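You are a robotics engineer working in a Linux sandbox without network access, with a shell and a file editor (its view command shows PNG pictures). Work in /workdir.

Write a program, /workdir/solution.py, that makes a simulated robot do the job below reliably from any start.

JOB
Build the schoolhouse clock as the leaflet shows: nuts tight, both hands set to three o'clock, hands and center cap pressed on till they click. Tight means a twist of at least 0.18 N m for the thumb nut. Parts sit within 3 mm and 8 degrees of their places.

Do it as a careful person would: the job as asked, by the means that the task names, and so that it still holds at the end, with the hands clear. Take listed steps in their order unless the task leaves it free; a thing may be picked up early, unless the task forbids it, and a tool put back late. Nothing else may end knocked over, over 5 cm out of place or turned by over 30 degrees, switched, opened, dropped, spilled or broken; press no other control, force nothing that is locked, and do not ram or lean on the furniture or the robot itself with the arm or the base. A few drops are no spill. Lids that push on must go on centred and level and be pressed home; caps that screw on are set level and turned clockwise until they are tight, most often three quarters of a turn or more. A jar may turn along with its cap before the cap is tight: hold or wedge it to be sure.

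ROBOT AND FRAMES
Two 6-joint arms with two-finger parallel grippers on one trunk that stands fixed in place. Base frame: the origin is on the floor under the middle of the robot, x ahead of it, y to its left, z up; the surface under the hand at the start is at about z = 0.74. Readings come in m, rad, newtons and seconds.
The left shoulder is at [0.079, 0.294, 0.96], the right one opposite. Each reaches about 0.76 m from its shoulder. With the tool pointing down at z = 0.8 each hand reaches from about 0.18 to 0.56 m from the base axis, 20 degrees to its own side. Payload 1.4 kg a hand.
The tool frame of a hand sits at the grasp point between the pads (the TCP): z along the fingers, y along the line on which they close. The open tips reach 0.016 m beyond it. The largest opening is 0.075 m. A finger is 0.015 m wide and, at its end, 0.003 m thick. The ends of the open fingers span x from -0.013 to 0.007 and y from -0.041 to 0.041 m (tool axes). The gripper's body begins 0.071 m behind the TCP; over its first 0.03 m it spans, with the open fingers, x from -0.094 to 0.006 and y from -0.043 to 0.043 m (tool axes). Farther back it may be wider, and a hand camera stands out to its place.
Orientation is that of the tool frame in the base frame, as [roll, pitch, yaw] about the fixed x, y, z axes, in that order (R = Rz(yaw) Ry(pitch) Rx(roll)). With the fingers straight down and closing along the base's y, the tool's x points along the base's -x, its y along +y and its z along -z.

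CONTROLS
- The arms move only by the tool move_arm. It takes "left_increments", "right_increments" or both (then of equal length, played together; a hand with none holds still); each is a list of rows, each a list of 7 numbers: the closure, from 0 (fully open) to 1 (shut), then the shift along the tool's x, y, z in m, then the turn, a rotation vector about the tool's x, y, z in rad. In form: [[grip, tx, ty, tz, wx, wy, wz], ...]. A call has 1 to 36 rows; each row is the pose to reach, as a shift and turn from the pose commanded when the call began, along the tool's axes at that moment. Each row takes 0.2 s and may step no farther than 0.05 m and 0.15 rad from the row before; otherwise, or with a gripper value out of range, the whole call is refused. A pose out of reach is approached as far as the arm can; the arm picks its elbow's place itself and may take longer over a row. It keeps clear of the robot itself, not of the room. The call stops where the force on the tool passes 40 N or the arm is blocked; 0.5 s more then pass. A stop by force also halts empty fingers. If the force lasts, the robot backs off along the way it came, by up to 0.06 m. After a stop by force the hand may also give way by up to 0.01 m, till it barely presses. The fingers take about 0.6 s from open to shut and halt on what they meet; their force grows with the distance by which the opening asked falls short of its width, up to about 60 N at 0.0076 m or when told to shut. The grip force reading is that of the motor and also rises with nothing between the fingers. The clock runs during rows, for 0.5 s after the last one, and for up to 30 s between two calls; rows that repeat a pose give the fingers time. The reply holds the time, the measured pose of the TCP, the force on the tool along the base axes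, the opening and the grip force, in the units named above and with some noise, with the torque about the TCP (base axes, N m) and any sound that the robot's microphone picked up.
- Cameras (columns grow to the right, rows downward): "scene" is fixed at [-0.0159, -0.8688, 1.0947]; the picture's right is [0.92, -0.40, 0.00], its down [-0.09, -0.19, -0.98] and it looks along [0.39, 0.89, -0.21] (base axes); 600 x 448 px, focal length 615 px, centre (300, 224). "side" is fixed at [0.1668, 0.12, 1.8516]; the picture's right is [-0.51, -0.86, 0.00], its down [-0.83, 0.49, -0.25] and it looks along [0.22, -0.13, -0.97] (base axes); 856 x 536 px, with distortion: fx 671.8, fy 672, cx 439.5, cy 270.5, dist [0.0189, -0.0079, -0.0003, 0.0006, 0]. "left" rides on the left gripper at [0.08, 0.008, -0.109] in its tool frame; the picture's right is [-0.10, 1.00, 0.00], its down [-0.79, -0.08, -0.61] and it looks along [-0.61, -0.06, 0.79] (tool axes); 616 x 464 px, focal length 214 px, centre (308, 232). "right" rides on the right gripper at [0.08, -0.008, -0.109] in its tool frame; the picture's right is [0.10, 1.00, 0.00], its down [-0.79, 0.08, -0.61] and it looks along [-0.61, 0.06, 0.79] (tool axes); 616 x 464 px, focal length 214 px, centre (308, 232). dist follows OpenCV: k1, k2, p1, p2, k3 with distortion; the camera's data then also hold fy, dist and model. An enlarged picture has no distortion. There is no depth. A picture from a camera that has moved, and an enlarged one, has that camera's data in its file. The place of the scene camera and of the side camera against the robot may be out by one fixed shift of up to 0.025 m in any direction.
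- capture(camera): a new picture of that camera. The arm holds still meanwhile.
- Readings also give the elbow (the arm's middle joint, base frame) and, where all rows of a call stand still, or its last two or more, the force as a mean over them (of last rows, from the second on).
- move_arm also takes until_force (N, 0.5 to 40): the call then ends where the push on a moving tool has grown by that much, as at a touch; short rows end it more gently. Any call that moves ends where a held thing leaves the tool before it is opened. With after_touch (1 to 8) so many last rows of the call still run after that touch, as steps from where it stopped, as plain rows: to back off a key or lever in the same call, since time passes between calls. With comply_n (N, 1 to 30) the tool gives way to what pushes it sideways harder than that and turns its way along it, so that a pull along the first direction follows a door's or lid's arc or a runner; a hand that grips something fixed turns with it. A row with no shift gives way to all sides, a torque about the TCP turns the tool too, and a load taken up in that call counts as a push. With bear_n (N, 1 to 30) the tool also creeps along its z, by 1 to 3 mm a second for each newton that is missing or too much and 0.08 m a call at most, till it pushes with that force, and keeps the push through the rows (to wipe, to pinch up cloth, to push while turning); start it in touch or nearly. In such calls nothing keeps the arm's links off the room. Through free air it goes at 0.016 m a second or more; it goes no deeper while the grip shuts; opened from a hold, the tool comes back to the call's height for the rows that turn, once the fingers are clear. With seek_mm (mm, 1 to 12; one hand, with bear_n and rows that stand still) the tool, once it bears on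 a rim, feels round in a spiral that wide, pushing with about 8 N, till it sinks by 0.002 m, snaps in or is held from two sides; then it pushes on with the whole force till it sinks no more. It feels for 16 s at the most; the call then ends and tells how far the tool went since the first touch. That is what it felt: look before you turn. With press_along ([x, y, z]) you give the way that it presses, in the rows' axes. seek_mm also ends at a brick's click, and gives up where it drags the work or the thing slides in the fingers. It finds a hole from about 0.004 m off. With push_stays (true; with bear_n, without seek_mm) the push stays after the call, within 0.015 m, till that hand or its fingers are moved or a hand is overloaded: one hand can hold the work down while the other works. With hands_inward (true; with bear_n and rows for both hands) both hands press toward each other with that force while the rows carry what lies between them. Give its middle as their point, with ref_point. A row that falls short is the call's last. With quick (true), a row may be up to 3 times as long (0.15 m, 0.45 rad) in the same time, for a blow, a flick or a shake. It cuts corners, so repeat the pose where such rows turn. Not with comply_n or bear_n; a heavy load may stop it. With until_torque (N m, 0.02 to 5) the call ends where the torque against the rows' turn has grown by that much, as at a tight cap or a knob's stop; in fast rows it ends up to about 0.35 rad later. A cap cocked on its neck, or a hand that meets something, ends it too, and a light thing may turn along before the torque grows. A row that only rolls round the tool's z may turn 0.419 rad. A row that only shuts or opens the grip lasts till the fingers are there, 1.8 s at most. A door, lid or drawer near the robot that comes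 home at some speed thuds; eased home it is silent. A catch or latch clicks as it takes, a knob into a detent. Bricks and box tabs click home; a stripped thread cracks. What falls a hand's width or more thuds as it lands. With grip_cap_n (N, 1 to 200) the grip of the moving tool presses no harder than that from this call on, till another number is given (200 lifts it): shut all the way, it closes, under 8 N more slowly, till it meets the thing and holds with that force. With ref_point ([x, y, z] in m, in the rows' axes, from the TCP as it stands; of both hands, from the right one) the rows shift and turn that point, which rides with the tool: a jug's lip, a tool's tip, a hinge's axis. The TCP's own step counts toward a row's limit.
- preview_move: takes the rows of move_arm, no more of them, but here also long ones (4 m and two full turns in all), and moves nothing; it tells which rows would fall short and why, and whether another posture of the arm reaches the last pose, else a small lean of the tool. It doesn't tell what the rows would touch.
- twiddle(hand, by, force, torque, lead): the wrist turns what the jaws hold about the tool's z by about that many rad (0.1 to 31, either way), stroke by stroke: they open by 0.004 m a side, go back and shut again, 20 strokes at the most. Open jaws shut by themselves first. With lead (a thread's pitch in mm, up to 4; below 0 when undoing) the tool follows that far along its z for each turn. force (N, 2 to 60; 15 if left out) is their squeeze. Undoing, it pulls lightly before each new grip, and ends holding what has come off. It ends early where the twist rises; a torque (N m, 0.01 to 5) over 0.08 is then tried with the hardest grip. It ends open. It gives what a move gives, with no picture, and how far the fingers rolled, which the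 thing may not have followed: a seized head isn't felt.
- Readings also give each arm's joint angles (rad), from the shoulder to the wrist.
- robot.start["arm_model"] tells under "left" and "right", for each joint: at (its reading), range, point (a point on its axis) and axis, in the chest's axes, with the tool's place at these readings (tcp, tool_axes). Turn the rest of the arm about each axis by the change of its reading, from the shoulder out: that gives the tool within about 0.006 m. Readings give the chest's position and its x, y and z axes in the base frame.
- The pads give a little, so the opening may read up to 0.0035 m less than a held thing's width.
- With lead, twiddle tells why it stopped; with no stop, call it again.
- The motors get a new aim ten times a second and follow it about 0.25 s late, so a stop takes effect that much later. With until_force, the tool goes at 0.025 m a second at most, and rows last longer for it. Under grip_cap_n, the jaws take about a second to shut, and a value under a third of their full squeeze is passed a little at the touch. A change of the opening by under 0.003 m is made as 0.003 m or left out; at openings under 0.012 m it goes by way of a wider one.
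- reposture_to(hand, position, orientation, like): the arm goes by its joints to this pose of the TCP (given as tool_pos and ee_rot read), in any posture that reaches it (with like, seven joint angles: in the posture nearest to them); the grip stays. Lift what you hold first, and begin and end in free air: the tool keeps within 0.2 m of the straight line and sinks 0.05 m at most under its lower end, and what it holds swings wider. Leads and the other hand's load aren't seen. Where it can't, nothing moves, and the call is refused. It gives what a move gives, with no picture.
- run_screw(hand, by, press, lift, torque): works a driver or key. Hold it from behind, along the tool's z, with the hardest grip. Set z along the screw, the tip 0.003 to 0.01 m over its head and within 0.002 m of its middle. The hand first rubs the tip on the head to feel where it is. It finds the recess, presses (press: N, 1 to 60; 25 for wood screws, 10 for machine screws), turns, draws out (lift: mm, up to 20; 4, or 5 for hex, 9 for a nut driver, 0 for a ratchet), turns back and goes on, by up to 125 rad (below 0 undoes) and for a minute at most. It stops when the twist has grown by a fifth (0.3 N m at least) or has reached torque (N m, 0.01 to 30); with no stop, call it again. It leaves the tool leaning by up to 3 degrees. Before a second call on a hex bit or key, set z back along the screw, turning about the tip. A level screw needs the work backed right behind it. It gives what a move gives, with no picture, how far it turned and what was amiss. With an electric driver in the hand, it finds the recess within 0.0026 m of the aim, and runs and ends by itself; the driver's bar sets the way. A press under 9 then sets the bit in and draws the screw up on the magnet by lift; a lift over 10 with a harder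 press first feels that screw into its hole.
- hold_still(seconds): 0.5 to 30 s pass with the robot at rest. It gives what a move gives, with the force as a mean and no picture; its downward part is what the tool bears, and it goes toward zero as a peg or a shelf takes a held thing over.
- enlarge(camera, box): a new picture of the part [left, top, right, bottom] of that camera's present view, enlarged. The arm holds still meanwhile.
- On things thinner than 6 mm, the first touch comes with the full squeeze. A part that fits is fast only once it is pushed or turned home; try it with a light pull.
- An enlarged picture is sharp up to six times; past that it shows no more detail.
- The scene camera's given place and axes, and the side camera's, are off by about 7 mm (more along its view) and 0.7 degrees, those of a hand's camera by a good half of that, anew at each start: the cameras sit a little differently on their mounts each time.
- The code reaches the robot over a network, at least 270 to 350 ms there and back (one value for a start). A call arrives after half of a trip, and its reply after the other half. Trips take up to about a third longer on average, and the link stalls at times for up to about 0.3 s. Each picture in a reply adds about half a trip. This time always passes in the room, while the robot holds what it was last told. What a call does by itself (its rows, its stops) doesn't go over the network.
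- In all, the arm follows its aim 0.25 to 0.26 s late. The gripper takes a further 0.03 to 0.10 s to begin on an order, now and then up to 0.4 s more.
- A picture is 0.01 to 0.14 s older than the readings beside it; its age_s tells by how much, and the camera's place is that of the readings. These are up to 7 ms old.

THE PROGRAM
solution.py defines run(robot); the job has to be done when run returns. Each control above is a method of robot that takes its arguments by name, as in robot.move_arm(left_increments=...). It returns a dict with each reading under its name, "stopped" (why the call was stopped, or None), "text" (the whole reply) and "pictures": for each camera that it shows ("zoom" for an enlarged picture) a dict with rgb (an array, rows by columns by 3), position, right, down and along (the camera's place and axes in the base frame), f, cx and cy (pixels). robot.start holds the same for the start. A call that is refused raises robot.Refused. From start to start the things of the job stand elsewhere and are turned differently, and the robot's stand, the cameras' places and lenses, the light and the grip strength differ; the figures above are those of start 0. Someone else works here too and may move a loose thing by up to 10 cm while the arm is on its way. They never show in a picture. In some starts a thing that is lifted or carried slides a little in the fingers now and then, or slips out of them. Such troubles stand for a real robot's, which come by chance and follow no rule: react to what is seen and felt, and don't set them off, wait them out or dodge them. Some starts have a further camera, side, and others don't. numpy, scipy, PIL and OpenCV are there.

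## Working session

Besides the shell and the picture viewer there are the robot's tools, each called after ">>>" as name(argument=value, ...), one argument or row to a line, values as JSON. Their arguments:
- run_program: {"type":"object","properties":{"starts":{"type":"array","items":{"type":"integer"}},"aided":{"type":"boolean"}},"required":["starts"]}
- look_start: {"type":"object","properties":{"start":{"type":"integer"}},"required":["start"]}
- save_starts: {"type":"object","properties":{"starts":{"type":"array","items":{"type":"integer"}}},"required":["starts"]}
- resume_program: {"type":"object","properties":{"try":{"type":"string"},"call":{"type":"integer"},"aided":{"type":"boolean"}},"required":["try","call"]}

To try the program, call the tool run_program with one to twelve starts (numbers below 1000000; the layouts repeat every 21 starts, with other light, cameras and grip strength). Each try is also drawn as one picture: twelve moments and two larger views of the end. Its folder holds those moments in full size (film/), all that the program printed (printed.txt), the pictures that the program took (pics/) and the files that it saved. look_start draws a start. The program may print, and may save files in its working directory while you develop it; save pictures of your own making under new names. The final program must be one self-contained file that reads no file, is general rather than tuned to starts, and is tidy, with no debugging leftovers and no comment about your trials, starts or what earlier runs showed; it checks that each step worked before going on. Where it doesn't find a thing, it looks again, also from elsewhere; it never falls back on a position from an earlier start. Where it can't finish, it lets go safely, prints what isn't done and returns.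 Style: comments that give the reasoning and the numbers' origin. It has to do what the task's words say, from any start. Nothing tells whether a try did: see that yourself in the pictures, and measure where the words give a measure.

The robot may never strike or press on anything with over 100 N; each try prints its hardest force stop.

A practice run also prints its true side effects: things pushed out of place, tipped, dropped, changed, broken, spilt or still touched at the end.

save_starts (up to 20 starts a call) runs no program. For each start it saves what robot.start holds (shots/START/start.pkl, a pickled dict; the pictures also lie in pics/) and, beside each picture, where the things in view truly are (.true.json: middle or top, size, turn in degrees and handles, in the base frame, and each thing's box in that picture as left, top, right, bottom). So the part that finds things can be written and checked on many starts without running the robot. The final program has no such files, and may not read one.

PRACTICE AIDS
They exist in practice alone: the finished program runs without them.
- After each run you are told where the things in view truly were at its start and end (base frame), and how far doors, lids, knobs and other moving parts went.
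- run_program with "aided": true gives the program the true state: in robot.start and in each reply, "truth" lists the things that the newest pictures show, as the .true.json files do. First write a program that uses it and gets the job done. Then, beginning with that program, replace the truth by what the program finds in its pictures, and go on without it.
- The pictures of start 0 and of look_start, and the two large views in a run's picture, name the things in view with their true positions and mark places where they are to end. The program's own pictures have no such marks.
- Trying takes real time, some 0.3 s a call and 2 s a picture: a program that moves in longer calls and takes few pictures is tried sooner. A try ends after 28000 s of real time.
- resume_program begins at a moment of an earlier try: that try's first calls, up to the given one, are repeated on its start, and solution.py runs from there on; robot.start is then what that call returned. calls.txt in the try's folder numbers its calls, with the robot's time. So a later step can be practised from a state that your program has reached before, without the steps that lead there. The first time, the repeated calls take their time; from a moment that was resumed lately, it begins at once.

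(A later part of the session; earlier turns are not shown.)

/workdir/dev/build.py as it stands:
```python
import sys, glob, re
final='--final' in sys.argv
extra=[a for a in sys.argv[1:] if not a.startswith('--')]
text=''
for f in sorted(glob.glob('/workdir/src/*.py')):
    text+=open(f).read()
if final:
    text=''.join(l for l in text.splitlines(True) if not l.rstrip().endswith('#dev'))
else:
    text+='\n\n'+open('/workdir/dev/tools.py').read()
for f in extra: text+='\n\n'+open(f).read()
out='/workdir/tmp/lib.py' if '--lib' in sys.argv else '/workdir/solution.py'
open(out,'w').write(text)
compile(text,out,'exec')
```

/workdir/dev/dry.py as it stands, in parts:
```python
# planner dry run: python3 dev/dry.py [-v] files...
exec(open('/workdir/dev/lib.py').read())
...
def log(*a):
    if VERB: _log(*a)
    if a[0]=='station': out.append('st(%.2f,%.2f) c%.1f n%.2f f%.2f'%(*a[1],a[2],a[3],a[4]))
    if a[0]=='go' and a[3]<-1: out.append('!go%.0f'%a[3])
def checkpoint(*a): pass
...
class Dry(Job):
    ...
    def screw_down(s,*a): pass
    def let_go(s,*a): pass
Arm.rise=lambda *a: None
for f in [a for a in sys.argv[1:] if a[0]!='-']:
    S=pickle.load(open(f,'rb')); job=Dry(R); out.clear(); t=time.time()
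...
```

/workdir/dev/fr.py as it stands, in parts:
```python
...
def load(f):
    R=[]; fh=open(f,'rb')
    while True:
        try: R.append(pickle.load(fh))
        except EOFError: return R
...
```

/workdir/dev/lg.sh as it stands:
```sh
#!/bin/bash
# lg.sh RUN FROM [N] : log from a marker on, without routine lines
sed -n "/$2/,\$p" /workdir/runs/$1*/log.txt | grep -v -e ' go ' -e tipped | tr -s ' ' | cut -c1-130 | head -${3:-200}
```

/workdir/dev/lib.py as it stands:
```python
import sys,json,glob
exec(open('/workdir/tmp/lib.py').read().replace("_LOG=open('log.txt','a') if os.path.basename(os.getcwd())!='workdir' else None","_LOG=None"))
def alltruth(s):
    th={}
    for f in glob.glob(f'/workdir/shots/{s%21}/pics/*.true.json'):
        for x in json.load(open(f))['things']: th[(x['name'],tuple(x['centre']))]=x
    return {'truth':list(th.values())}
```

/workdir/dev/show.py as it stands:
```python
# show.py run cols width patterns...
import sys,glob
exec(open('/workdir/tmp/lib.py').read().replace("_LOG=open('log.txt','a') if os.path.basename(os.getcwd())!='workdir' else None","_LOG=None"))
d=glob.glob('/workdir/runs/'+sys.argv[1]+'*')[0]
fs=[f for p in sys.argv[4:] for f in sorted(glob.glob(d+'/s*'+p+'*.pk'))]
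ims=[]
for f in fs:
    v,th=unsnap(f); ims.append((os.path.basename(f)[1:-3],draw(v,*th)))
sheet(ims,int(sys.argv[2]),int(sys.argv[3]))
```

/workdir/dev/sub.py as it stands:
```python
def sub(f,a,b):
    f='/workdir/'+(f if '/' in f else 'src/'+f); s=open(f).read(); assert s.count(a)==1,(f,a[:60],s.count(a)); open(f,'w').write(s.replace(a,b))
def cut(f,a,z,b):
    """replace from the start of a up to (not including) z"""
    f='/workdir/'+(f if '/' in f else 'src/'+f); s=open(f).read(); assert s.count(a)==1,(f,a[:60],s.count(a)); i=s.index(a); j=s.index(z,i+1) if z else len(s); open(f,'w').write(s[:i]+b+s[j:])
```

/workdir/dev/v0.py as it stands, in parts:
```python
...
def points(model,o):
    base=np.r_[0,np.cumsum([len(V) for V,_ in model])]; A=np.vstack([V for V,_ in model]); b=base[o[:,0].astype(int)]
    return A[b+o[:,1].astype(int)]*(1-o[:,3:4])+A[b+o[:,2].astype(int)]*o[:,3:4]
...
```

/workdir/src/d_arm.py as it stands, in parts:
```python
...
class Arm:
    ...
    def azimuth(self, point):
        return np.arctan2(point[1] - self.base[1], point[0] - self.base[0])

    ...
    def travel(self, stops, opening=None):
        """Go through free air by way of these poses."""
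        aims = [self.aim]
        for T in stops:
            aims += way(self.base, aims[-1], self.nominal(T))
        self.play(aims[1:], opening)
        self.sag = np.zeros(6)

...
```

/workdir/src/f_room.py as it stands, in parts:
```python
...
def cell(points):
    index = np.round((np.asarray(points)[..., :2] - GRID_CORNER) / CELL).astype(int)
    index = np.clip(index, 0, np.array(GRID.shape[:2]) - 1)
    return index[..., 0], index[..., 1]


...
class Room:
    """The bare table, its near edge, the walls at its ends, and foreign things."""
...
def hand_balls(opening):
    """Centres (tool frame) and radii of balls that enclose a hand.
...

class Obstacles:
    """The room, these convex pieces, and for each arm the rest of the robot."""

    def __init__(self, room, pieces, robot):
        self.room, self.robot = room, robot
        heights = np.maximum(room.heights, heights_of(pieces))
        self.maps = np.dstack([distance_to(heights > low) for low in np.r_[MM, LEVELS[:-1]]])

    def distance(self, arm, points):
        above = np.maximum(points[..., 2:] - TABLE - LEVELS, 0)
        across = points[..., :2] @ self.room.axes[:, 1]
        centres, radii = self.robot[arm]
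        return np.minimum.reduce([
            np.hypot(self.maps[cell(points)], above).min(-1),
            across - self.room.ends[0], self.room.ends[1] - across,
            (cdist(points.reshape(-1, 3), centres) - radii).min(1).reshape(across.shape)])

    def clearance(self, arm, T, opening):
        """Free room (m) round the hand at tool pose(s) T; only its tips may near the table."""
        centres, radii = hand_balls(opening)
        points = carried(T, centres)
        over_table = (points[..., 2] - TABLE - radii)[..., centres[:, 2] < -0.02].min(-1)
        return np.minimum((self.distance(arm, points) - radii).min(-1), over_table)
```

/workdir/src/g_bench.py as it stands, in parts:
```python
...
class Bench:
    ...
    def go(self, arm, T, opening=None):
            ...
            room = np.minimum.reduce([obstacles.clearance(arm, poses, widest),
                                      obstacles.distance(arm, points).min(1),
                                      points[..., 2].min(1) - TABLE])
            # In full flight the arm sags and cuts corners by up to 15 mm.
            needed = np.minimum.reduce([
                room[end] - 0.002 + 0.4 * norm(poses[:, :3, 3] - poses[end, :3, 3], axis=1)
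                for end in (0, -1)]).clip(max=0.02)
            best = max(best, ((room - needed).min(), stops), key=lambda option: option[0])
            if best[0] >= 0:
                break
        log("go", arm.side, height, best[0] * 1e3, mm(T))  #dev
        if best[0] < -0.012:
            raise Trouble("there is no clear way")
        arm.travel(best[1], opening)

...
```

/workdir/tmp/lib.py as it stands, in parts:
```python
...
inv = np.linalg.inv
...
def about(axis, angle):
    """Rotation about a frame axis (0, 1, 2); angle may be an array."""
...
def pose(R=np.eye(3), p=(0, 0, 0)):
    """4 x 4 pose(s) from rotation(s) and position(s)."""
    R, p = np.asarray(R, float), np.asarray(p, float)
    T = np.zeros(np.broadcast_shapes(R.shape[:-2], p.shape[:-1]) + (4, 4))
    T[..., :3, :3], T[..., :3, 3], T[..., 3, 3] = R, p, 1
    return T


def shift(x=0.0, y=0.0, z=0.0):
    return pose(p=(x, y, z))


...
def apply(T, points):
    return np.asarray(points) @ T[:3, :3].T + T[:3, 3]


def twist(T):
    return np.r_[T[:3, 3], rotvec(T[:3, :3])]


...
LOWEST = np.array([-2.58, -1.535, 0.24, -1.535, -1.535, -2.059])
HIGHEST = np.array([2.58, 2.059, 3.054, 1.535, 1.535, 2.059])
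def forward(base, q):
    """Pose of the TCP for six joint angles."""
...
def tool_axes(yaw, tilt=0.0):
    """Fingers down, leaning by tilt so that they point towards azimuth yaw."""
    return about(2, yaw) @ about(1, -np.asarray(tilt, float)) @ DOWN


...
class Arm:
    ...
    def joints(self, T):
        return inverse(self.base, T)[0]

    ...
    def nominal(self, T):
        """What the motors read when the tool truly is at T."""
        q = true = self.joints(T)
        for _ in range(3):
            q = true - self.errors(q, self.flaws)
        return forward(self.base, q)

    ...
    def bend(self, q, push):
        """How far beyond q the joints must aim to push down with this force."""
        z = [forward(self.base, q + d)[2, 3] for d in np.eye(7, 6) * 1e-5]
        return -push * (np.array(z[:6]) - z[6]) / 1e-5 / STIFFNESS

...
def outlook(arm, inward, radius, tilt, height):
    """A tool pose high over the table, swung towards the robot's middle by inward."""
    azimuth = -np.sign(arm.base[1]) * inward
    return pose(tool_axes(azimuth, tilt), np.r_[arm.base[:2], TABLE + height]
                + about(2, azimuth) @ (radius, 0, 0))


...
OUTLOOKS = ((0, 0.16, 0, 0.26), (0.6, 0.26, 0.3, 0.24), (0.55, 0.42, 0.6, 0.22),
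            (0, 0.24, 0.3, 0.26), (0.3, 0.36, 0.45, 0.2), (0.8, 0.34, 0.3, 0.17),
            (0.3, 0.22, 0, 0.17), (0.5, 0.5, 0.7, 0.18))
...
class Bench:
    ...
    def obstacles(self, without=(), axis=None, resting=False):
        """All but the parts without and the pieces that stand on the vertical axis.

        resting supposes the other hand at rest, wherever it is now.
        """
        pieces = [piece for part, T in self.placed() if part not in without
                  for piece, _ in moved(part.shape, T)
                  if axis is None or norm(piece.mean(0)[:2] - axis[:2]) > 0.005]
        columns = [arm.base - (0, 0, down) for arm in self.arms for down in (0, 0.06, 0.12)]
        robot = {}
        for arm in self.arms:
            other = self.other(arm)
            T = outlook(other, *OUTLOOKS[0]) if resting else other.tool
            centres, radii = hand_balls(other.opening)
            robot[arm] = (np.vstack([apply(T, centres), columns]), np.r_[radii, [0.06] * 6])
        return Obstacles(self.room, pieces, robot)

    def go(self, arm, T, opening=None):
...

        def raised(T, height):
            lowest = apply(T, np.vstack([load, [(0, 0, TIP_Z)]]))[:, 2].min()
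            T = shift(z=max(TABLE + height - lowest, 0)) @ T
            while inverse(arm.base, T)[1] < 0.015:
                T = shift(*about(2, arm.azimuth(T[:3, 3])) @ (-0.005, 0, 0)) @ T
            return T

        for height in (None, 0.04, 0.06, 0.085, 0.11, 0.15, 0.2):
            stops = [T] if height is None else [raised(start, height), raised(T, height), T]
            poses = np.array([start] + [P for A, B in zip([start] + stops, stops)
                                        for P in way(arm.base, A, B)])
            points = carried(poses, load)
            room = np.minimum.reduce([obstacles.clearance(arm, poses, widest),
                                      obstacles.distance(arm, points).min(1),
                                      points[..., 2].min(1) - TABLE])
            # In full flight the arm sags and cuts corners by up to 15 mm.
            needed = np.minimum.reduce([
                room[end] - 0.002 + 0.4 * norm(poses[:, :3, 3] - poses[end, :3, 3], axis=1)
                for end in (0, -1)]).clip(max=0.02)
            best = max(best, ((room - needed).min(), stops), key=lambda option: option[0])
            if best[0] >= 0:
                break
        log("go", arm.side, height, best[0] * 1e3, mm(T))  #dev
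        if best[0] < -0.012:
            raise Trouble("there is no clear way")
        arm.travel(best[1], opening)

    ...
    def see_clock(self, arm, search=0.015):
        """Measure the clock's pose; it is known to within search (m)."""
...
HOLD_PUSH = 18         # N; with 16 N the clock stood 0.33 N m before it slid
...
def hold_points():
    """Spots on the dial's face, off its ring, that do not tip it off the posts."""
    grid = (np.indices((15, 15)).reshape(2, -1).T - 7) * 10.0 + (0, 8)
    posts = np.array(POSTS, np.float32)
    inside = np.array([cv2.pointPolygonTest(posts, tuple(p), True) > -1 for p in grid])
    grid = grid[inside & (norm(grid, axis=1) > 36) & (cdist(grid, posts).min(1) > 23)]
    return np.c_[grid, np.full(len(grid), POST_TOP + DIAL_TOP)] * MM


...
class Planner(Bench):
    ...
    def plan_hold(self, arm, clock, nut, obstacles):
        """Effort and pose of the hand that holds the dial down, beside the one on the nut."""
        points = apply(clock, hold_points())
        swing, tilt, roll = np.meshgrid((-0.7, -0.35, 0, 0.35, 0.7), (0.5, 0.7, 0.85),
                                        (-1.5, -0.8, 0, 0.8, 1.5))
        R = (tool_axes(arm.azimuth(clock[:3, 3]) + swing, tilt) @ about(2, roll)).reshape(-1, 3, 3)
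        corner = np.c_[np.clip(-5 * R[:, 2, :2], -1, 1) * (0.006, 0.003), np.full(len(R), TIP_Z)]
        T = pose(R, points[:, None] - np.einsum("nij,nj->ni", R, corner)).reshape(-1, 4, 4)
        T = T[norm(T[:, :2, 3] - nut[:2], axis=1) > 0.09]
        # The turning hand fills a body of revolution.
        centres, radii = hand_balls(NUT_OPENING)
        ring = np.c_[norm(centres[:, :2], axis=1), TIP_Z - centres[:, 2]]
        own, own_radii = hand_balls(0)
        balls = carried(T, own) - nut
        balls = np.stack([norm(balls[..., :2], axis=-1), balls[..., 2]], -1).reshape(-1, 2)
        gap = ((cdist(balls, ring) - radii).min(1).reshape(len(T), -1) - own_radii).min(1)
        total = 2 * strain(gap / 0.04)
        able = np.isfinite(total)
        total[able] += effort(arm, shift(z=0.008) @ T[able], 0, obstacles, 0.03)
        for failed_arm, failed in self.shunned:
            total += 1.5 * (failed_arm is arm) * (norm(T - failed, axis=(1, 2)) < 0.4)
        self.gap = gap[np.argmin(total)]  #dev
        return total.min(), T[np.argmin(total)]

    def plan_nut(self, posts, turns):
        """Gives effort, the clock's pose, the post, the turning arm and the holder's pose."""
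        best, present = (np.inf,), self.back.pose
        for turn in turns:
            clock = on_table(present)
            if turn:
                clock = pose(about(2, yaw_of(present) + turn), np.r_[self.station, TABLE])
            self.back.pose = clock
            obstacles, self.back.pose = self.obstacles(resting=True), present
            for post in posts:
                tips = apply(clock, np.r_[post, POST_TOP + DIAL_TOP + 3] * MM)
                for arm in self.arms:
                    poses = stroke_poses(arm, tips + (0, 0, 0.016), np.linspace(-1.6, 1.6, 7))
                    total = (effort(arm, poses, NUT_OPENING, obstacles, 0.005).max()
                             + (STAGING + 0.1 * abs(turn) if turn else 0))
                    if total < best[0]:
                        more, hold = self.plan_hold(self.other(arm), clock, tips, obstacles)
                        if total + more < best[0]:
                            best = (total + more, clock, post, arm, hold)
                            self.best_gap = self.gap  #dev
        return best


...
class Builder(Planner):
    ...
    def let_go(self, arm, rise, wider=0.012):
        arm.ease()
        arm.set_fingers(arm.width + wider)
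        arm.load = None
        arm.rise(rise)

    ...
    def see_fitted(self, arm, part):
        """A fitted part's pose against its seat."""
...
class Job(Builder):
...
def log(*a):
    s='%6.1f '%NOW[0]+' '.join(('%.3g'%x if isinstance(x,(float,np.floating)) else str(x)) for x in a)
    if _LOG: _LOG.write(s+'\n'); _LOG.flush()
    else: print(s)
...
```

```bash
cd /workdir; tail -4 runs/030_start3/log.txt | tr -s ' '; echo; dev/lg.sh 030_start12 '===== 4' 400 | grep -v -e 'close in' -e locate -e 'grip nut' -e ' load ' -e ' clock ' | awk '/twist/{printf "%s/%s:%s,%s ",$3,$4,$5,$7; next}{print}' ; tail -3 runs/030_start12/log.txt | tr -s ' '; tail -1 runs/030_start12/play.txt | tr ';' '\n' | grep -v -e 'left_' -e chest
```

```text
 286.7 grip dial 47.5
 288.3 tipped? 0.762 0.736 [-0.15 0.23 0.57 0.01 1.03 -0.06]
 288.3 load dial 0.762 47.5 change [-0.1 -0.19 1.43 -0.05 0.15 -0.19] in tool [ 0.68 0.16 22.08]
 288.3 go left 0.2 -16.4 [384.13 98.95 838.86 124.49 129.92 0.17]

 313.7 ===== 4 calls 210 cpu 8.72
 313.7 NUT 0.536 31.1
 313.7 PLAN nut pick 0.00299 seat 0 direct 0.0336 staged inf
 313.7 PICK nut left 0 0
 344.6 HOLD [ 6.21 -4.2 -1.14 0.73 1.11 0. ] [-0.7, -1.0, 18.3]
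 346.2 at [-0.39 -1.09] 38.7 0 push 0 [-0.3, 1.0, -0.5] 
 350.1 at [0.74 1.01] 33.6 0 push 2 [-2.1, 0.9, 1.8] 
 352.6 at [-0.11 0.19] 33.3 0 push 2 [-0.9, 0.3, 3.3] 
 359.5 at [-0.24 -0.26] 34.2 0 push 1.5 [0.3, -0.1, 1.5] 
 361.1 at [0.17 0.43] 35 0 push 0 [2.4, -0.7, -3.2] 
 361.1 STARTED? [-0.11 0.19] 34.2 35
 362.3 at [0.48 0.54] 34 0 push 0 [1.2, 0.0, -0.8] 
0/0:0,14.1 1/0:0.04,11.3 2/0:0.07,11.7 3/0:-0.02,8.25 4/0:0.05,20.4 5/18:0.06,10.4 5/9:0.07,14.9 5/0:0.03,9.08 6/18:0.04,13 6/9:0.05,12.9 6/0:0.07,7.17 7/18:0.02,10.4 7/9:0.08,9.94 7/0:0.06,5.2 8/18:0.03,13.4 8/9:0,16.3 8/0:0.01,12.5 9/18:0.08,10.8 9/9:0.15,25.1 9/6:0.26,29.9 9/3:0.19,32.9 9/0:0.35,40.8 10/24:0.3,51.5 10/21:0.38,54.5  538.3 FITTED nut 0.763 [-0.22 -1.18 0.7 0.01 -0. -3.05]
 546.4 ===== 5 calls 319 cpu 10.8
 546.4 NUT 0.842 24.4
 546.4 PLAN nut pick 2.7e-05 seat 0 direct 2.7e-05 staged inf
 546.4 PICK nut right 0.524 0
 580.2 HOLD [ 3.07 3.31 -0.43 -1.18 0.49 -0.38] [0.7, -0.4, 14.6]
 582.0 at [-1.9 -0.7] 39.8 0 push 0 [2.1, 1.7, -0.6] 
 585.9 at [-0.4 -0.34] 38.1 0 push 2 [-1.0, -1.1, 2.3] 
 592.8 at [ 2.1 -2.62] 35.2 0 push 1.5 [1.9, 1.1, 3.7] 
 594.6 at [ 1.53 -3.17] 36.1 0 push 0 [0.5, 1.4, -4.2] 
 594.6 STARTED? [-0.4 -0.34] 35.2 36.1
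 595.8 at [ 1.4 -1.44] 35.8 0 push 0 [1.0, 0.4, -1.9] 
0/0:0.16,23.2 1/24:0.08,9.8 1/0:0.1,20.8 2/24:0.05,9.95 2/0:0.06,12.6 3/0:0.03,19.1 4/0:0.05,5.4 5/18:0.06,10.3 5/9:0.07,10.6 5/0:0.04,10.4 6/18:0.06,10.2 6/9:0.07,11.5 6/0:0.05,14.4 7/18:0.04,9.49 7/9:0.04,14.9 7/0:0.08,12 8/18:0.09,11.5 8/9:0,8.39 8/0:0.06,10.2 9/18:0.05,6.64 9/9:0.07,17.1 9/0:0.24,35.3 10/24:0.17,30.4 10/21:0.36,47.6 10/18:0.35,51  776.3 FITTED nut 0.515 [-0.67 -0.55 0.07 0. 0. -0.07]
 783.3 ===== 6 calls 431 cpu 13
 783.3 NUT inf 24.4
 783.3 NUT turned 1.91 34.2
 783.3 SLIDE [396. 63. 740. 0. 0. 85.73]
 800.1 grip dial 49
 808.4 PLAN nut pick 0.122 seat 0 direct inf staged 1.44
 808.4 PICK nut right 0.524 0.4
 827.4 PUT nut [252. -18. 740. 0. 0. 28.55]
 842.2 PLAN nut pick 2.01e-05 seat 0 direct 2.01e-05 staged inf
 842.2 PICK nut left 4.71 0
 867.2 tipped? 0.722 0.722 [0.01 0.15 0.22 0.37 0.29 0.02]
 867.2 load nut 0.722 24.6 change [0.02 0.07 0.13 0.01 0. 0.4 ] in tool [ 0.25 -0.07 19.39]
 869.8 go right None 2 [331.67 50.6 806.09 49.24 140.46 61.83]
 879.3 play right n=10 {} | time_s: 879.3 
 right_tool_pos: [0.3392, 0.0501, 0.7811] 
 right_ee_rot: [2.288, 0.045, 2.381] 
 right_ft_force: [-0.7, 0.4, 10.6] 
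 right_wrist_torque: [0.04, 0.01, 0.02] 
 right_gripper_width: 0.0 
 right_grip_force: 38.3 
 right_joint angles: [0.81, 0.616, 0.0, 2.391, -0.719, 1.6, 1.538] 
 right_elbow: [0.1792, -0.1749, 1.176] 
 right hand out of reach, approached as far as the arm can: row 8 (row 8: the arm would meet the robot's body
 short by 0.024 m and 0.087 rad) 
 right joints allow a turn about the tool's z of: [0.524, 0.0] 
```

```bash
cd /workdir; ls runs/030_start12/film | tr '\n' ' '; python3 - <<'E'
import cv2,glob,numpy as np
fs=sorted(glob.glob('/workdir/runs/030_start12/film/*'))
ims=[cv2.imread(f) for f in fs[-2:]]+[cv2.imread('/workdir/start0/pics/000_scene.png')]
cv2.imwrite('/workdir/tmp/m.png',np.hstack([cv2.resize(i,(int(i.shape[1]*450/i.shape[0]),450)) for i in ims]))
E
```

```text
00_0s.png 01_38s.png 02_61s.png 03_107s.png 04_159s.png 05_200s.png 06_278s.png 07_353s.png 08_487s.png 09_681s.png 10_758s.png 11_880s.png 
```

View /workdir/tmp/m.png

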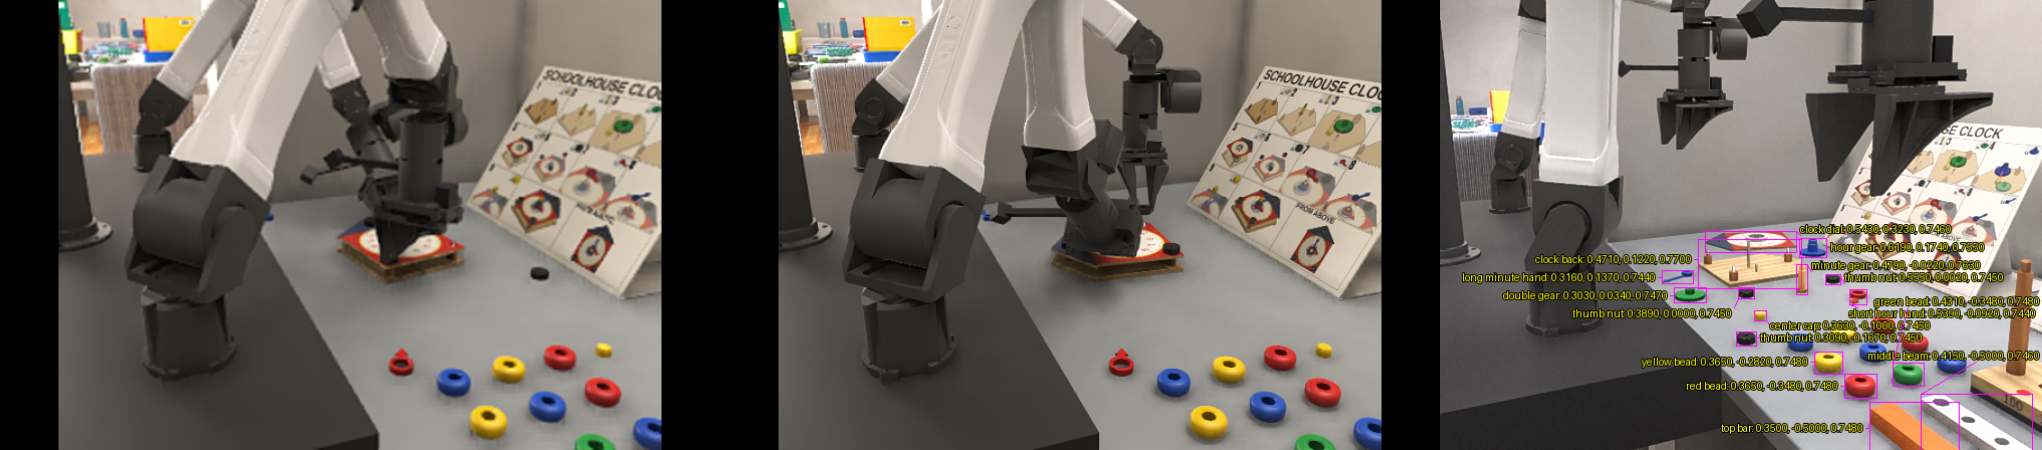

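```bash
cd /workdir; cat > dev/x18.py <<'E'
def run(robot):
    job=Job(robot); L,R=job.arms
    for a in job.arms: a.flaws[:]=0; a.travel([outlook(a,*OUTLOOKS[0])])
    def ok(arm,T,via):
        rows=[[1,*map(float,twist(inv(arm.aim)@P))] for P in (via,T)]
        t=robot.preview_move(**{arm.side+'_increments':rows})['text']
        return t
    for name,tilt,roll,y,zs in (('up',0,0,-0.05,(0.74,0.70,0.66)),('up90',0,1.5,-0.05,(0.74,)),('t5',0.5,0,0.0,(0.77,0.70)),('t5r',0.5,1.5,0.0,(0.77,0.70)),('t5r-',0.5,-1.5,0.0,(0.77,0.70))):
        for z in zs:
            lo,hi=0.08,0.42
            for k in range(6):
                x=(lo+hi)/2; p=np.array([x,y,z]); T=pose(tool_axes(R.azimuth(p),tilt)@about(2,roll),p)
                t=ok(R,T,shift(0.42-x,0,0.08)@T)
                if 'body' in t or 'short' in t: lo=x; why=t
                else: hi=x; fine=t
            c,r=hand_balls(0); P=apply(T,c); k=np.argmin(P[:,0]-r+(P[:,2]-r>0.89)*9)
            log(name,z,'limit x',hi,'nearest ball',c[k]*1e3,P[k]*1e3,'minx',(P[k,0]-r[k])*1e3)
    log(why[-400:]); log(fine[-300:])
E
python3 dev/build.py dev/x18.py; python3 - <<'E'
import json,numpy as np
c=json.load(open('/workdir/start0/pics/000_scene.json'))
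for uv in ((281,370),(120,243)):
  r=np.array(c['along'])+np.array(c['right'])*(uv[0]-c['cx'])/c['f']+np.array(c['down'])*(uv[1]-c['cy'])/c['f']
  for z in (0.87,0.893): print(uv,np.round(np.array(c['position'])+r*(z-c['position'][2])/r[2],3))
E
```

```text
(281, 370) [ 0.159 -0.434  0.87 ]
(281, 370) [ 0.141 -0.478  0.893]
(120, 243) [0.099 0.063 0.87 ]
(120, 243) [ 0.087 -0.033  0.893]
```

>>> run_program(
  starts=[12],
)

```text
start 12: the program ran to its end; ended at 25 s after 62 calls; force stops 0; side effects: none; picture: runs/031_start12/film.png
truly, at the start (base frame, m): clock back middle [0.46, 0.066, 0.77], turned 85.0 degrees; minute gear middle [0.31, 0.107, 0.763], turned 84.0 degrees; double gear middle [0.26, 0.011, 0.747], turned 131.0 degrees; hour gear middle [0.527, -0.179, 0.755], turned -43.0 degrees; clock dial middle [0.403, 0.308, 0.746], turned 20.0 degrees; thumb nut middle [0.342, -0.076, 0.745], turned 39.0 degrees; thumb nut middle [0.564, -0.07, 0.745], turned 64.0 degrees; thumb nut middle [0.377, -0.19, 0.745], turned 69.0 degrees; short hour hand middle [0.284, -0.204, 0.744], turned 65.0 degrees; long minute hand middle [0.244, 0.332, 0.744], turned 4.0 degrees; center cap middle [0.507, -0.267, 0.745], turned 36.0 degrees; blue bead middle [0.315, -0.266, 0.748], turned -90.0 degrees; yellow bead middle [0.381, -0.266, 0.748], turned -90.0 degrees; red bead middle [0.447, -0.266, 0.748], turned -90.0 degrees; yellow bead middle [0.315, -0.332, 0.748], turned -90.0 degrees; blue bead middle [0.381, -0.332, 0.748], turned -90.0 degrees
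truly, at the end (base frame, m): clock back middle [0.46, 0.066, 0.77], turned 85.0 degrees; minute gear middle [0.31, 0.107, 0.763], turned 84.0 degrees; double gear middle [0.26, 0.011, 0.747], turned 131.0 degrees; hour gear middle [0.527, -0.179, 0.755], turned -43.0 degrees; clock dial middle [0.403, 0.308, 0.746], turned 20.0 degrees; thumb nut middle [0.342, -0.076, 0.745], turned 39.0 degrees; thumb nut middle [0.564, -0.07, 0.745], turned 64.0 degrees; thumb nut middle [0.377, -0.19, 0.745], turned 69.0 degrees; short hour hand middle [0.284, -0.204, 0.744], turned 65.0 degrees; long minute hand middle [0.244, 0.332, 0.744], turned 4.0 degrees; center cap middle [0.507, -0.267, 0.745], turned 36.0 degrees; blue bead middle [0.315, -0.266, 0.748], turned -90.0 degrees; yellow bead middle [0.315, -0.332, 0.748], turned -90.0 degrees; red bead middle [0.315, -0.398, 0.748], turned -90.0 degrees; yellow bead middle [0.381, -0.266, 0.748], turned -90.0 degrees; blue bead middle [0.381, -0.332, 0.748], turned -90.0 degrees
```

```bash
cd /workdir; cat runs/031*/log.txt | tr -s ' '
```

```text
 5.8 up 0.74 limit x 0.218 nearest ball [ 88. 8. -115.] [ 160.09 -120.91 855. ] minx 134
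 5.8 up 0.7 limit x 0.218 nearest ball [ 88. 8. -115.] [ 160.09 -120.91 815. ] minx 134
 5.8 up 0.66 limit x 0.213 nearest ball [ 88. 8. -115.] [ 160.09 -120.91 775. ] minx 134
 5.8 up90 0.74 limit x 0.255 nearest ball [ 88. -8. -115.] [177.84 -7.5 855. ] minx 152
 5.8 t5 0.77 limit x 0.239 nearest ball [ 88. 8. -115.] [ 160.72 -110.47 828.73] minx 135
 5.8 t5 0.7 limit x 0.213 nearest ball [ 88. 8. -115.] [ 145.61 -114.31 758.73] minx 120
 5.8 t5r 0.77 limit x 0.282 nearest ball [ 88. -8. -115.] [166.28 -3.76 864.11] minx 141
 5.8 t5r 0.7 limit x 0.292 nearest ball [ 88. -8. -115.] [176.85 -1.24 794.11] minx 151
 5.8 t5r- 0.77 limit x 0.292 nearest ball [ -44. 0. -195.] [197.41 -45.85 942.62] minx 136
 5.8 t5r- 0.7 limit x 0.277 nearest ball [ -44. 0. -195.] [187.86 -47.9 872.62] minx 126
 5.8 right hand would fall short: row 2 (row 2: the arm would meet the robot's body; short by 0.004 m and 0.0 rad; no clear posture reaches the last pose from here; it does with the tool turned by [-0.209, 0.157, 0.017] rad about the base axes)
 5.8 every row is in reach
```

```bash
cd /workdir; awk '$1>=546 && $1<=596' runs/030_start12/log.txt | tr -s ' ' | cut -c1-140; awk '$1>=783 && $1<=809' runs/030_start12/log.txt | tr -s ' ' | cut -c1-140; grep -h 'close in' runs/030*/log.txt | tr -d '[]' | awk '{n++; x+=$4*$4;y+=$5*$5;z+=$6*$6; m+=$6}END{print n,sqrt(x/n),sqrt(y/n),sqrt(z/n),m/n}'; python3 dev/build.py --lib; python3 dev/show.py 030_start12 3 500 '05[5-8]*nut' '0776*nut'
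```

```text
 546.4 ===== 5 calls 319 cpu 10.8
 546.4 NUT 0.842 24.4
 546.4 PLAN nut pick 2.7e-05 seat 0 direct 2.7e-05 staged inf
 546.4 PICK nut right 0.524 0
 546.4 go left None 3.21 [ 220. 300. 1000. 0. 180. 0.]
 550.2 go right None 2.7 [ 371.15 -184.04 790. 29.6 -177.55 -0. ]
 553.2 locate nut 0.747 [ 371.29 -185.99 739.65 0.01 0.03 -13.21] moved [ 0.14 -1.95 -0.35]
 555.8 locate nut 0.699 [ 371.05 -186.18 740.62 -0.01 0.1 -12.49] moved [-0.24 -0.18 0.96]
 558.2 close in [ 0.43 -0.26 0.19]
 559.4 grip nut 24.4
 561.1 tipped? 0.763 0.745 [ 0.1 0.05 0.11 -0.65 0.6 -0.51]
 561.1 load nut 0.763 24.4 change [ 0.3 0.22 -0.2 -0.01 0.01 -0.41] in tool [-0.06 0.03 19.4 ]
 561.1 go right 0.085 2 [351.21 1.04 812.85 173.09 -42.74 -1. ]
 569.5 clock 0.75 [394.67 70.87 741.99 0.3 0.28 11.64]
 569.5 tipped? 0.815 0.793 [-0.2 0.01 0.21 0.67 0.96 1.6 ]
 569.5 load nut 0.815 24.4 change [-0.07 0.05 0.06 0.01 0.01 1.09] in tool [-0.03 0.11 19.34]
 572.2 go left None 2 [395.44 120.08 806.09 -15.82 156.22 -70.02]
 580.2 HOLD [ 3.07 3.31 -0.43 -1.18 0.49 -0.38] [0.7, -0.4, 14.6]
 582.0 at [-1.9 -0.7] 39.8 0 push 0 [2.1, 1.7, -0.6] 
 582.0 clock 0.805 [394.03 72.01 741.12 1.95 -0.07 11.09]
 582.0 tipped? 0.793 0.783 [-0.15 -0.02 0.15 1.04 0.98 0.97]
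 582.0 load nut 0.793 24.4 change [-0.02 -0.02 0.02 0.01 0.01 0.81] in tool [ 0. 0.11 19.31]
 585.9 at [-0.4 -0.34] 38.1 0 push 2 [-1.0, -1.1, 2.3] 
 592.8 at [ 2.1 -2.62] 35.2 0 push 1.5 [1.9, 1.1, 3.7] 
 594.6 at [ 1.53 -3.17] 36.1 0 push 0 [0.5, 1.4, -4.2] 
 594.6 STARTED? [-0.4 -0.34] 35.2 36.1
 595.8 at [ 1.4 -1.44] 35.8 0 push 0 [1.0, 0.4, -1.9] 
 783.3 ===== 6 calls 431 cpu 13
 783.3 NUT inf 24.4
 783.3 NUT turned 1.91 34.2
 783.3 SLIDE [396. 63. 740. 0. 0. 85.73]
 783.3 go right None 1.64 [ 220. -300. 1000. 0. 180. 0.]
 789.1 go left None 2 [ 393.71 71.11 832.74 -114.48 -138.2 -0.5 ]
 793.6 clock 0.805 [391.47 67.98 741.18 -0.24 -0.24 10.03]
 795.3 clock 0.792 [391.92 68.04 741.35 -0.48 -0.23 10.11]
 798.4 close in [ 0.24 -0.01 0.89]
 800.1 grip dial 49
 808.4 clock 0.833 [395.47 62.65 740.65 -0.52 -0.18 85.06]
 808.4 PLAN nut pick 0.122 seat 0 direct inf staged 1.44
 808.4 PICK nut right 0.524 0.4
 808.4 go left None 2.97 [ 220. 300. 1000. 0. 180. 0.]
50 1.06812 0.833415 1.09025 0.214
```

View /workdir/tmp/m.png

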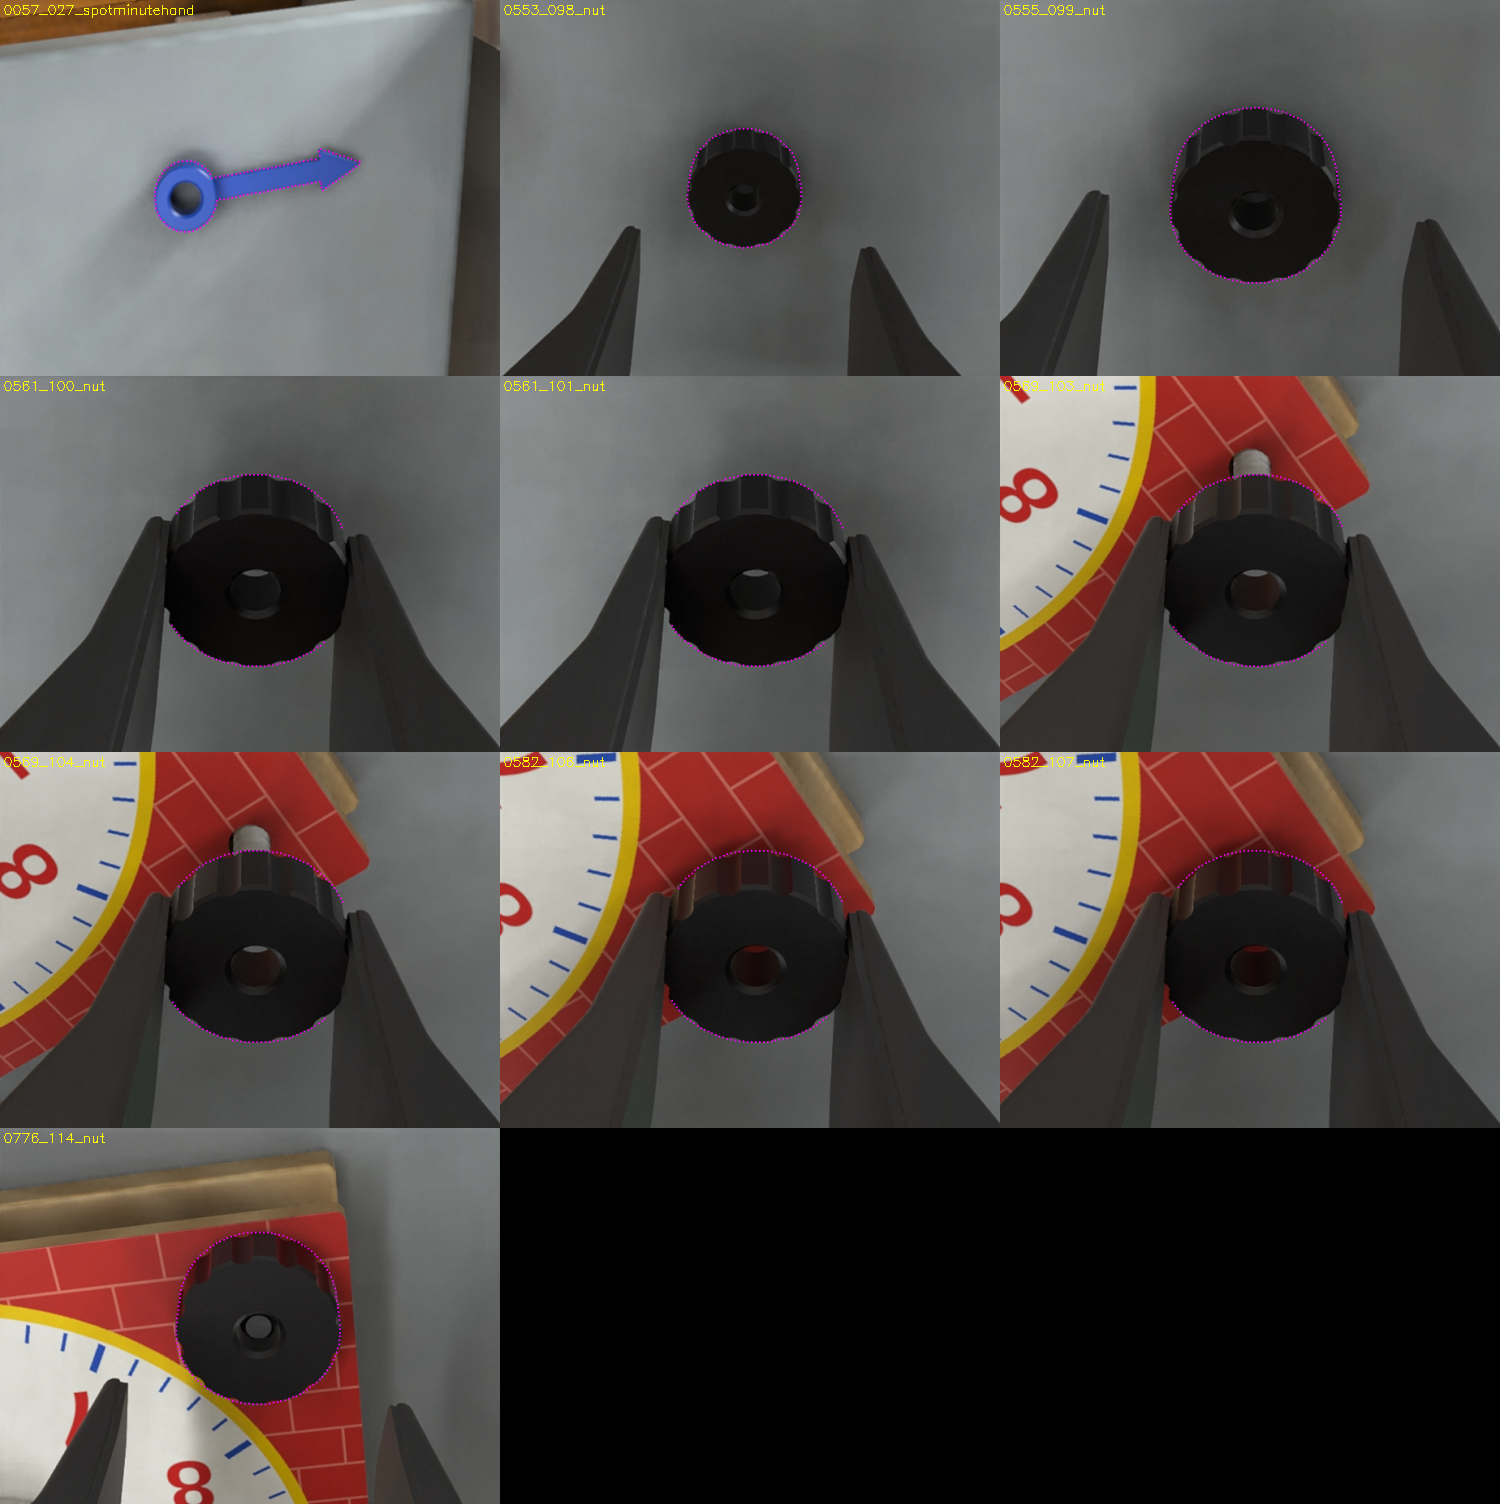

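```bash
cd /workdir
PYTHONPATH=dev python3 - <<'E'
from sub import *
sub('f_room.py','''class Obstacles:''','''def off_platform(points):
    """Distance from the block that the arms stand on, with the robot's own margin."""
    return np.hypot(np.maximum(points[..., 0] - 0.15, 0), np.maximum(points[..., 2] - 0.895, 0))


class Obstacles:''')
sub('f_room.py','''            np.hypot(self.maps[cell(points)], above).min(-1),
''','''            np.hypot(self.maps[cell(points)], above).min(-1), off_platform(points),
''')
sub('g_bench.py','for down in (0, 0.06, 0.12)]','for down in (0, 0.06)]')
sub('g_bench.py','[0.06] * 6','[0.06] * 4')
sub('g_bench.py','''        for height in (None, 0.04, 0.06, 0.085, 0.11, 0.15, 0.2):
            stops = [T] if height is None else [raised(start, height), raised(T, height), T]
''','''        def routes():
            yield [T]
            # The wrist rolls on the way; where that hits something, at the end or the start.
            for roll in (None, arm.joints(start)[5], arm.joints(T)[5]):
                for height in (0.04, 0.06, 0.085, 0.11, 0.15, 0.2):
                    A, B = raised(start, height), raised(T, height)
                    rolled = [] if roll is None else [
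                        raised(forward(arm.base, np.r_[arm.joints(P)[:5], roll]), height)
                        for P in (A, B)]
                    yield [A, *rolled, B, T]

        for stops in routes():
''')
sub('g_bench.py','log("go", arm.side, height, best[0]','log("go", arm.side, len(best[1]), best[0]')
sub('h_plan.py','''    grid = (np.indices((15, 15)).reshape(2, -1).T - 7) * 10.0 + (0, 8)''','''    grid = (np.indices((19, 19)).reshape(2, -1).T - 9) * 7.0''')
sub('h_plan.py','tuple(p), True) > -1 for','tuple(p), True) > 9 for')
cut('h_plan.py','        self.gap = gap[np.argmin(total)]','    def plan_nut(','''        # To push, the soft wrist aims far below the dial, and that aim must be allowed too.
        for k in np.argsort(total)[:np.isfinite(total).sum()]:
            q = arm.joints(arm.nominal(T[k]))
            q = q + arm.bend(q, HOLD_PUSH)
            if ((off_platform(apply(forward(arm.base, q), own)) > own_radii).all()
                    and (q > LOWEST).all() and (q < HIGHEST).all()):
                self.gap = gap[k]  #dev
                return total[k], T[k]
        return np.inf, None

''')
sub('dev/dry.py','    def let_go(s,*a): pass','    def let_go(s,*a): pass\n    def see_clock(s,*a): pass\n    def see_fitted(s,*a): pass')
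E
python3 dev/build.py --lib; python3 -c "
exec(open('dev/lib.py').read()); print((hold_points()[:,:2]*1e3).round().tolist())"; ls runs/025_start0 | grep pkl; (python3 dev/dry.py runs/025_start[01246]/bench.pkl > tmp/d1 & python3 dev/dry.py runs/030_start*/cp-1.pkl runs/029*/cp-1.pkl >tmp/d2; wait); cat tmp/d1 tmp/d2
```

```text
[[-35.0, -42.0], [-35.0, -35.0], [-35.0, -28.0], [-28.0, -42.0], [-28.0, -35.0], [-28.0, -28.0], [-21.0, -42.0], [-21.0, -35.0], [-14.0, -42.0], [-14.0, -35.0], [-7.0, -42.0], [-7.0, 42.0], [0.0, -42.0], [0.0, 42.0], [0.0, 49.0], [0.0, 56.0], [7.0, -42.0], [7.0, 42.0], [14.0, -42.0], [14.0, -35.0], [21.0, -42.0], [21.0, -35.0], [28.0, -42.0], [28.0, -35.0], [28.0, -28.0], [35.0, -42.0], [35.0, -35.0], [35.0, -28.0]]
bench.pkl
025_start0 st(0.36,0.04) c0.8 n0.40 f0.45 dg:R0> n:L0> mh:L0> B:L0> mg:R0 dg:R0 hg:L6 D:L0 n:L0 gap18 n:R0 gap13 n:L6> n:L0 gap19 hh:R4> hh:R0 mh:L0 c:R0 3s
030_start12 st(0.40,0.06) c0.3 n0.41 f0.49 mg:L0> B:L0> mg:L0 dg:L0 hg:R2 D:L0 n:L0 gap40 n:R0 gap30 TURN-45 n:R4> n:R0 gap32 hh:R0 mh:L4> mh:L0 c:R0> c:L0 4s
030_start3 st(0.40,0.10) c0.2 n0.39 f0.52 B:L0> mg:L6 dg:R4 hg:R4 D:L0 !go-8 n:L0 gap29 n:R0> n:L0 gap24 n:L4> n:L0 !go-14 TROUBLE there is no clear way 2s
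029_start12 st(0.40,0.06) c0.3 n0.41 f0.49 mg:L0> B:L0> mg:L0 dg:L0 hg:R2 D:L0 n:L0 gap40 n:R0 gap30 TURN-45 n:R4> n:R0 gap32 hh:R0 mh:L4> mh:L0 c:R0> c:L0 3s
029_start3 st(0.40,0.10) c0.2 n0.39 f0.52 B:L0> mg:L6 dg:L6 hg:R4 D:L2 !go-4 n:L0 gap43 n:R0 gap30 TURN59 n:L4> n:R0 gap37 hh:R7> hh:L0 !go-2 mh:L0 !go-5 c:L0 3sTraceback (most recent call last):
  File "/workdir/dev/dry.py", line 41, in <module>
    job.room=Room.__new__(Room); job.room.__dict__.update(S['room'])
                                 ~~~~~~~~~~~~~~~~~~~~~~~~^^^^^^^^^^^
TypeError: 'NoneType' object is not iterable
```

```bash
cd /workdir; PYTHONPATH=dev python3 - <<'E'
from sub import *
sub('g_bench.py','''            if best[0] >= 0:
''','''            if best[1] is stops: self.why = (arm, poses, room, needed, obstacles, widest, points)  #dev
            if best[0] >= 0:
''')
sub('dev/dry.py',"""out.append('!go%.0f'%a[3])""","""
        arm,poses,room,needed,ob,op,pts=job.why; k=np.argmin(room-needed); c,r=hand_balls(op); P=np.vstack([apply(poses[k],c),pts[k]]); rr=np.r_[r,np.zeros(len(pts[k]))]
        d=ob.distance(arm,P)-rr; b=np.argmin(d)
        out.append('\\n   !go%.0f [%d/%d room %.0f need %.0f ball %s at %s d %.0f ends %.0f %.0f wall %s]\\n  '%(a[3],k,len(poses),room[k]*1e3,needed[k]*1e3,(c[b]*1e3).round() if b<len(c) else 'load',(P[b]*1e3).round(),d[b]*1e3,room[0]*1e3,room[-1]*1e3,ob.room.ends))""")
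sub('dev/dry.py',"    job.room=Room.__new__","    if S['room'] is None: continue\n    job.room=Room.__new__")
E
python3 dev/build.py --lib; python3 dev/dry.py runs/030_start3/cp-1.pkl runs/029*3/cp-1.pkl runs/025_start[246]/bench.pkl
```

```text
030_start3 st(0.40,0.10) c0.2 n0.39 f0.52 B:L0> mg:L6 dg:R4 hg:R4 D:L0 
   !go-8 [2/30 room 12 need 20 ball [ -44.    0. -195.] at [ 549.  386. 1023.] d 12 ends 13 24 wall [-0.72  0.44]]
   n:L0 gap29 n:R0> n:L0 gap24 n:L4> n:L0 
   !go-14 [16/34 room 6 need 20 ball [-80. -12. -58.] at [ 381.   65. 1041.] d 6 ends 85 19 wall [-0.72  0.44]]
   TROUBLE there is no clear way 2s
029_start3 st(0.40,0.10) c0.2 n0.39 f0.52 B:L0> mg:L6 dg:L6 hg:R4 D:L2 
   !go-4 [24/31 room 16 need 20 ball load at [391. 103. 818.] d 16 ends 15 24 wall [-0.72  0.44]]
   n:L0 gap43 n:R0 gap30 TURN59 n:L4> n:R0 gap37 hh:R7> hh:L0 
   !go-2 [7/35 room 18 need 20 ball [ -4. -20.  14.] at [395.  94. 823.] d 18 ends 23 15 wall [-0.72  0.44]]
   mh:L0 
   !go-5 [3/22 room 15 need 20 ball [  88.   -8. -115.] at [334. 410. 934.] d 15 ends 15 16 wall [-0.72  0.44]]
   c:L0 3s
025_start2 st(0.41,0.11) c1.1 n0.39 f0.53 mg:L0> n:L0> hh:L0> B:L0> mg:L0 dg:L7 hg:L6 D:L0 n:L0 gap37 TURN59 n:L0 gap41 n:R6> n:R0 gap28 hh:L0 mh:L0 c:R6> c:L0 5s
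025_start4 st(0.41,0.12) c0.7 n0.39 f0.54 n:L0> B:L0> mg:R6 dg:L6 hg:L6 D:L0 n:L0 gap39 n:R0 gap25 n:L0 gap34 
   !go-3 [15/18 room 17 need 20 ball [  88.   -8. -115.] at [ 192. -169.  844.] d 17 ends 16 17 wall [-0.72  0.45]]
   hh:L7 
   !go-3 [3/27 room 17 need 20 ball [  88.   -8. -115.] at [ 192. -169.  850.] d 17 ends 13 25 wall [-0.72  0.45]]
  > hh:L0 
   !go-5 [7/22 room 15 need 20 ball [ -4. -20.  14.] at [407. 110. 820.] d 15 ends 23 11 wall [-0.72  0.45]]
   mh:L2> mh:L0 c:R8> c:L0 3s
```

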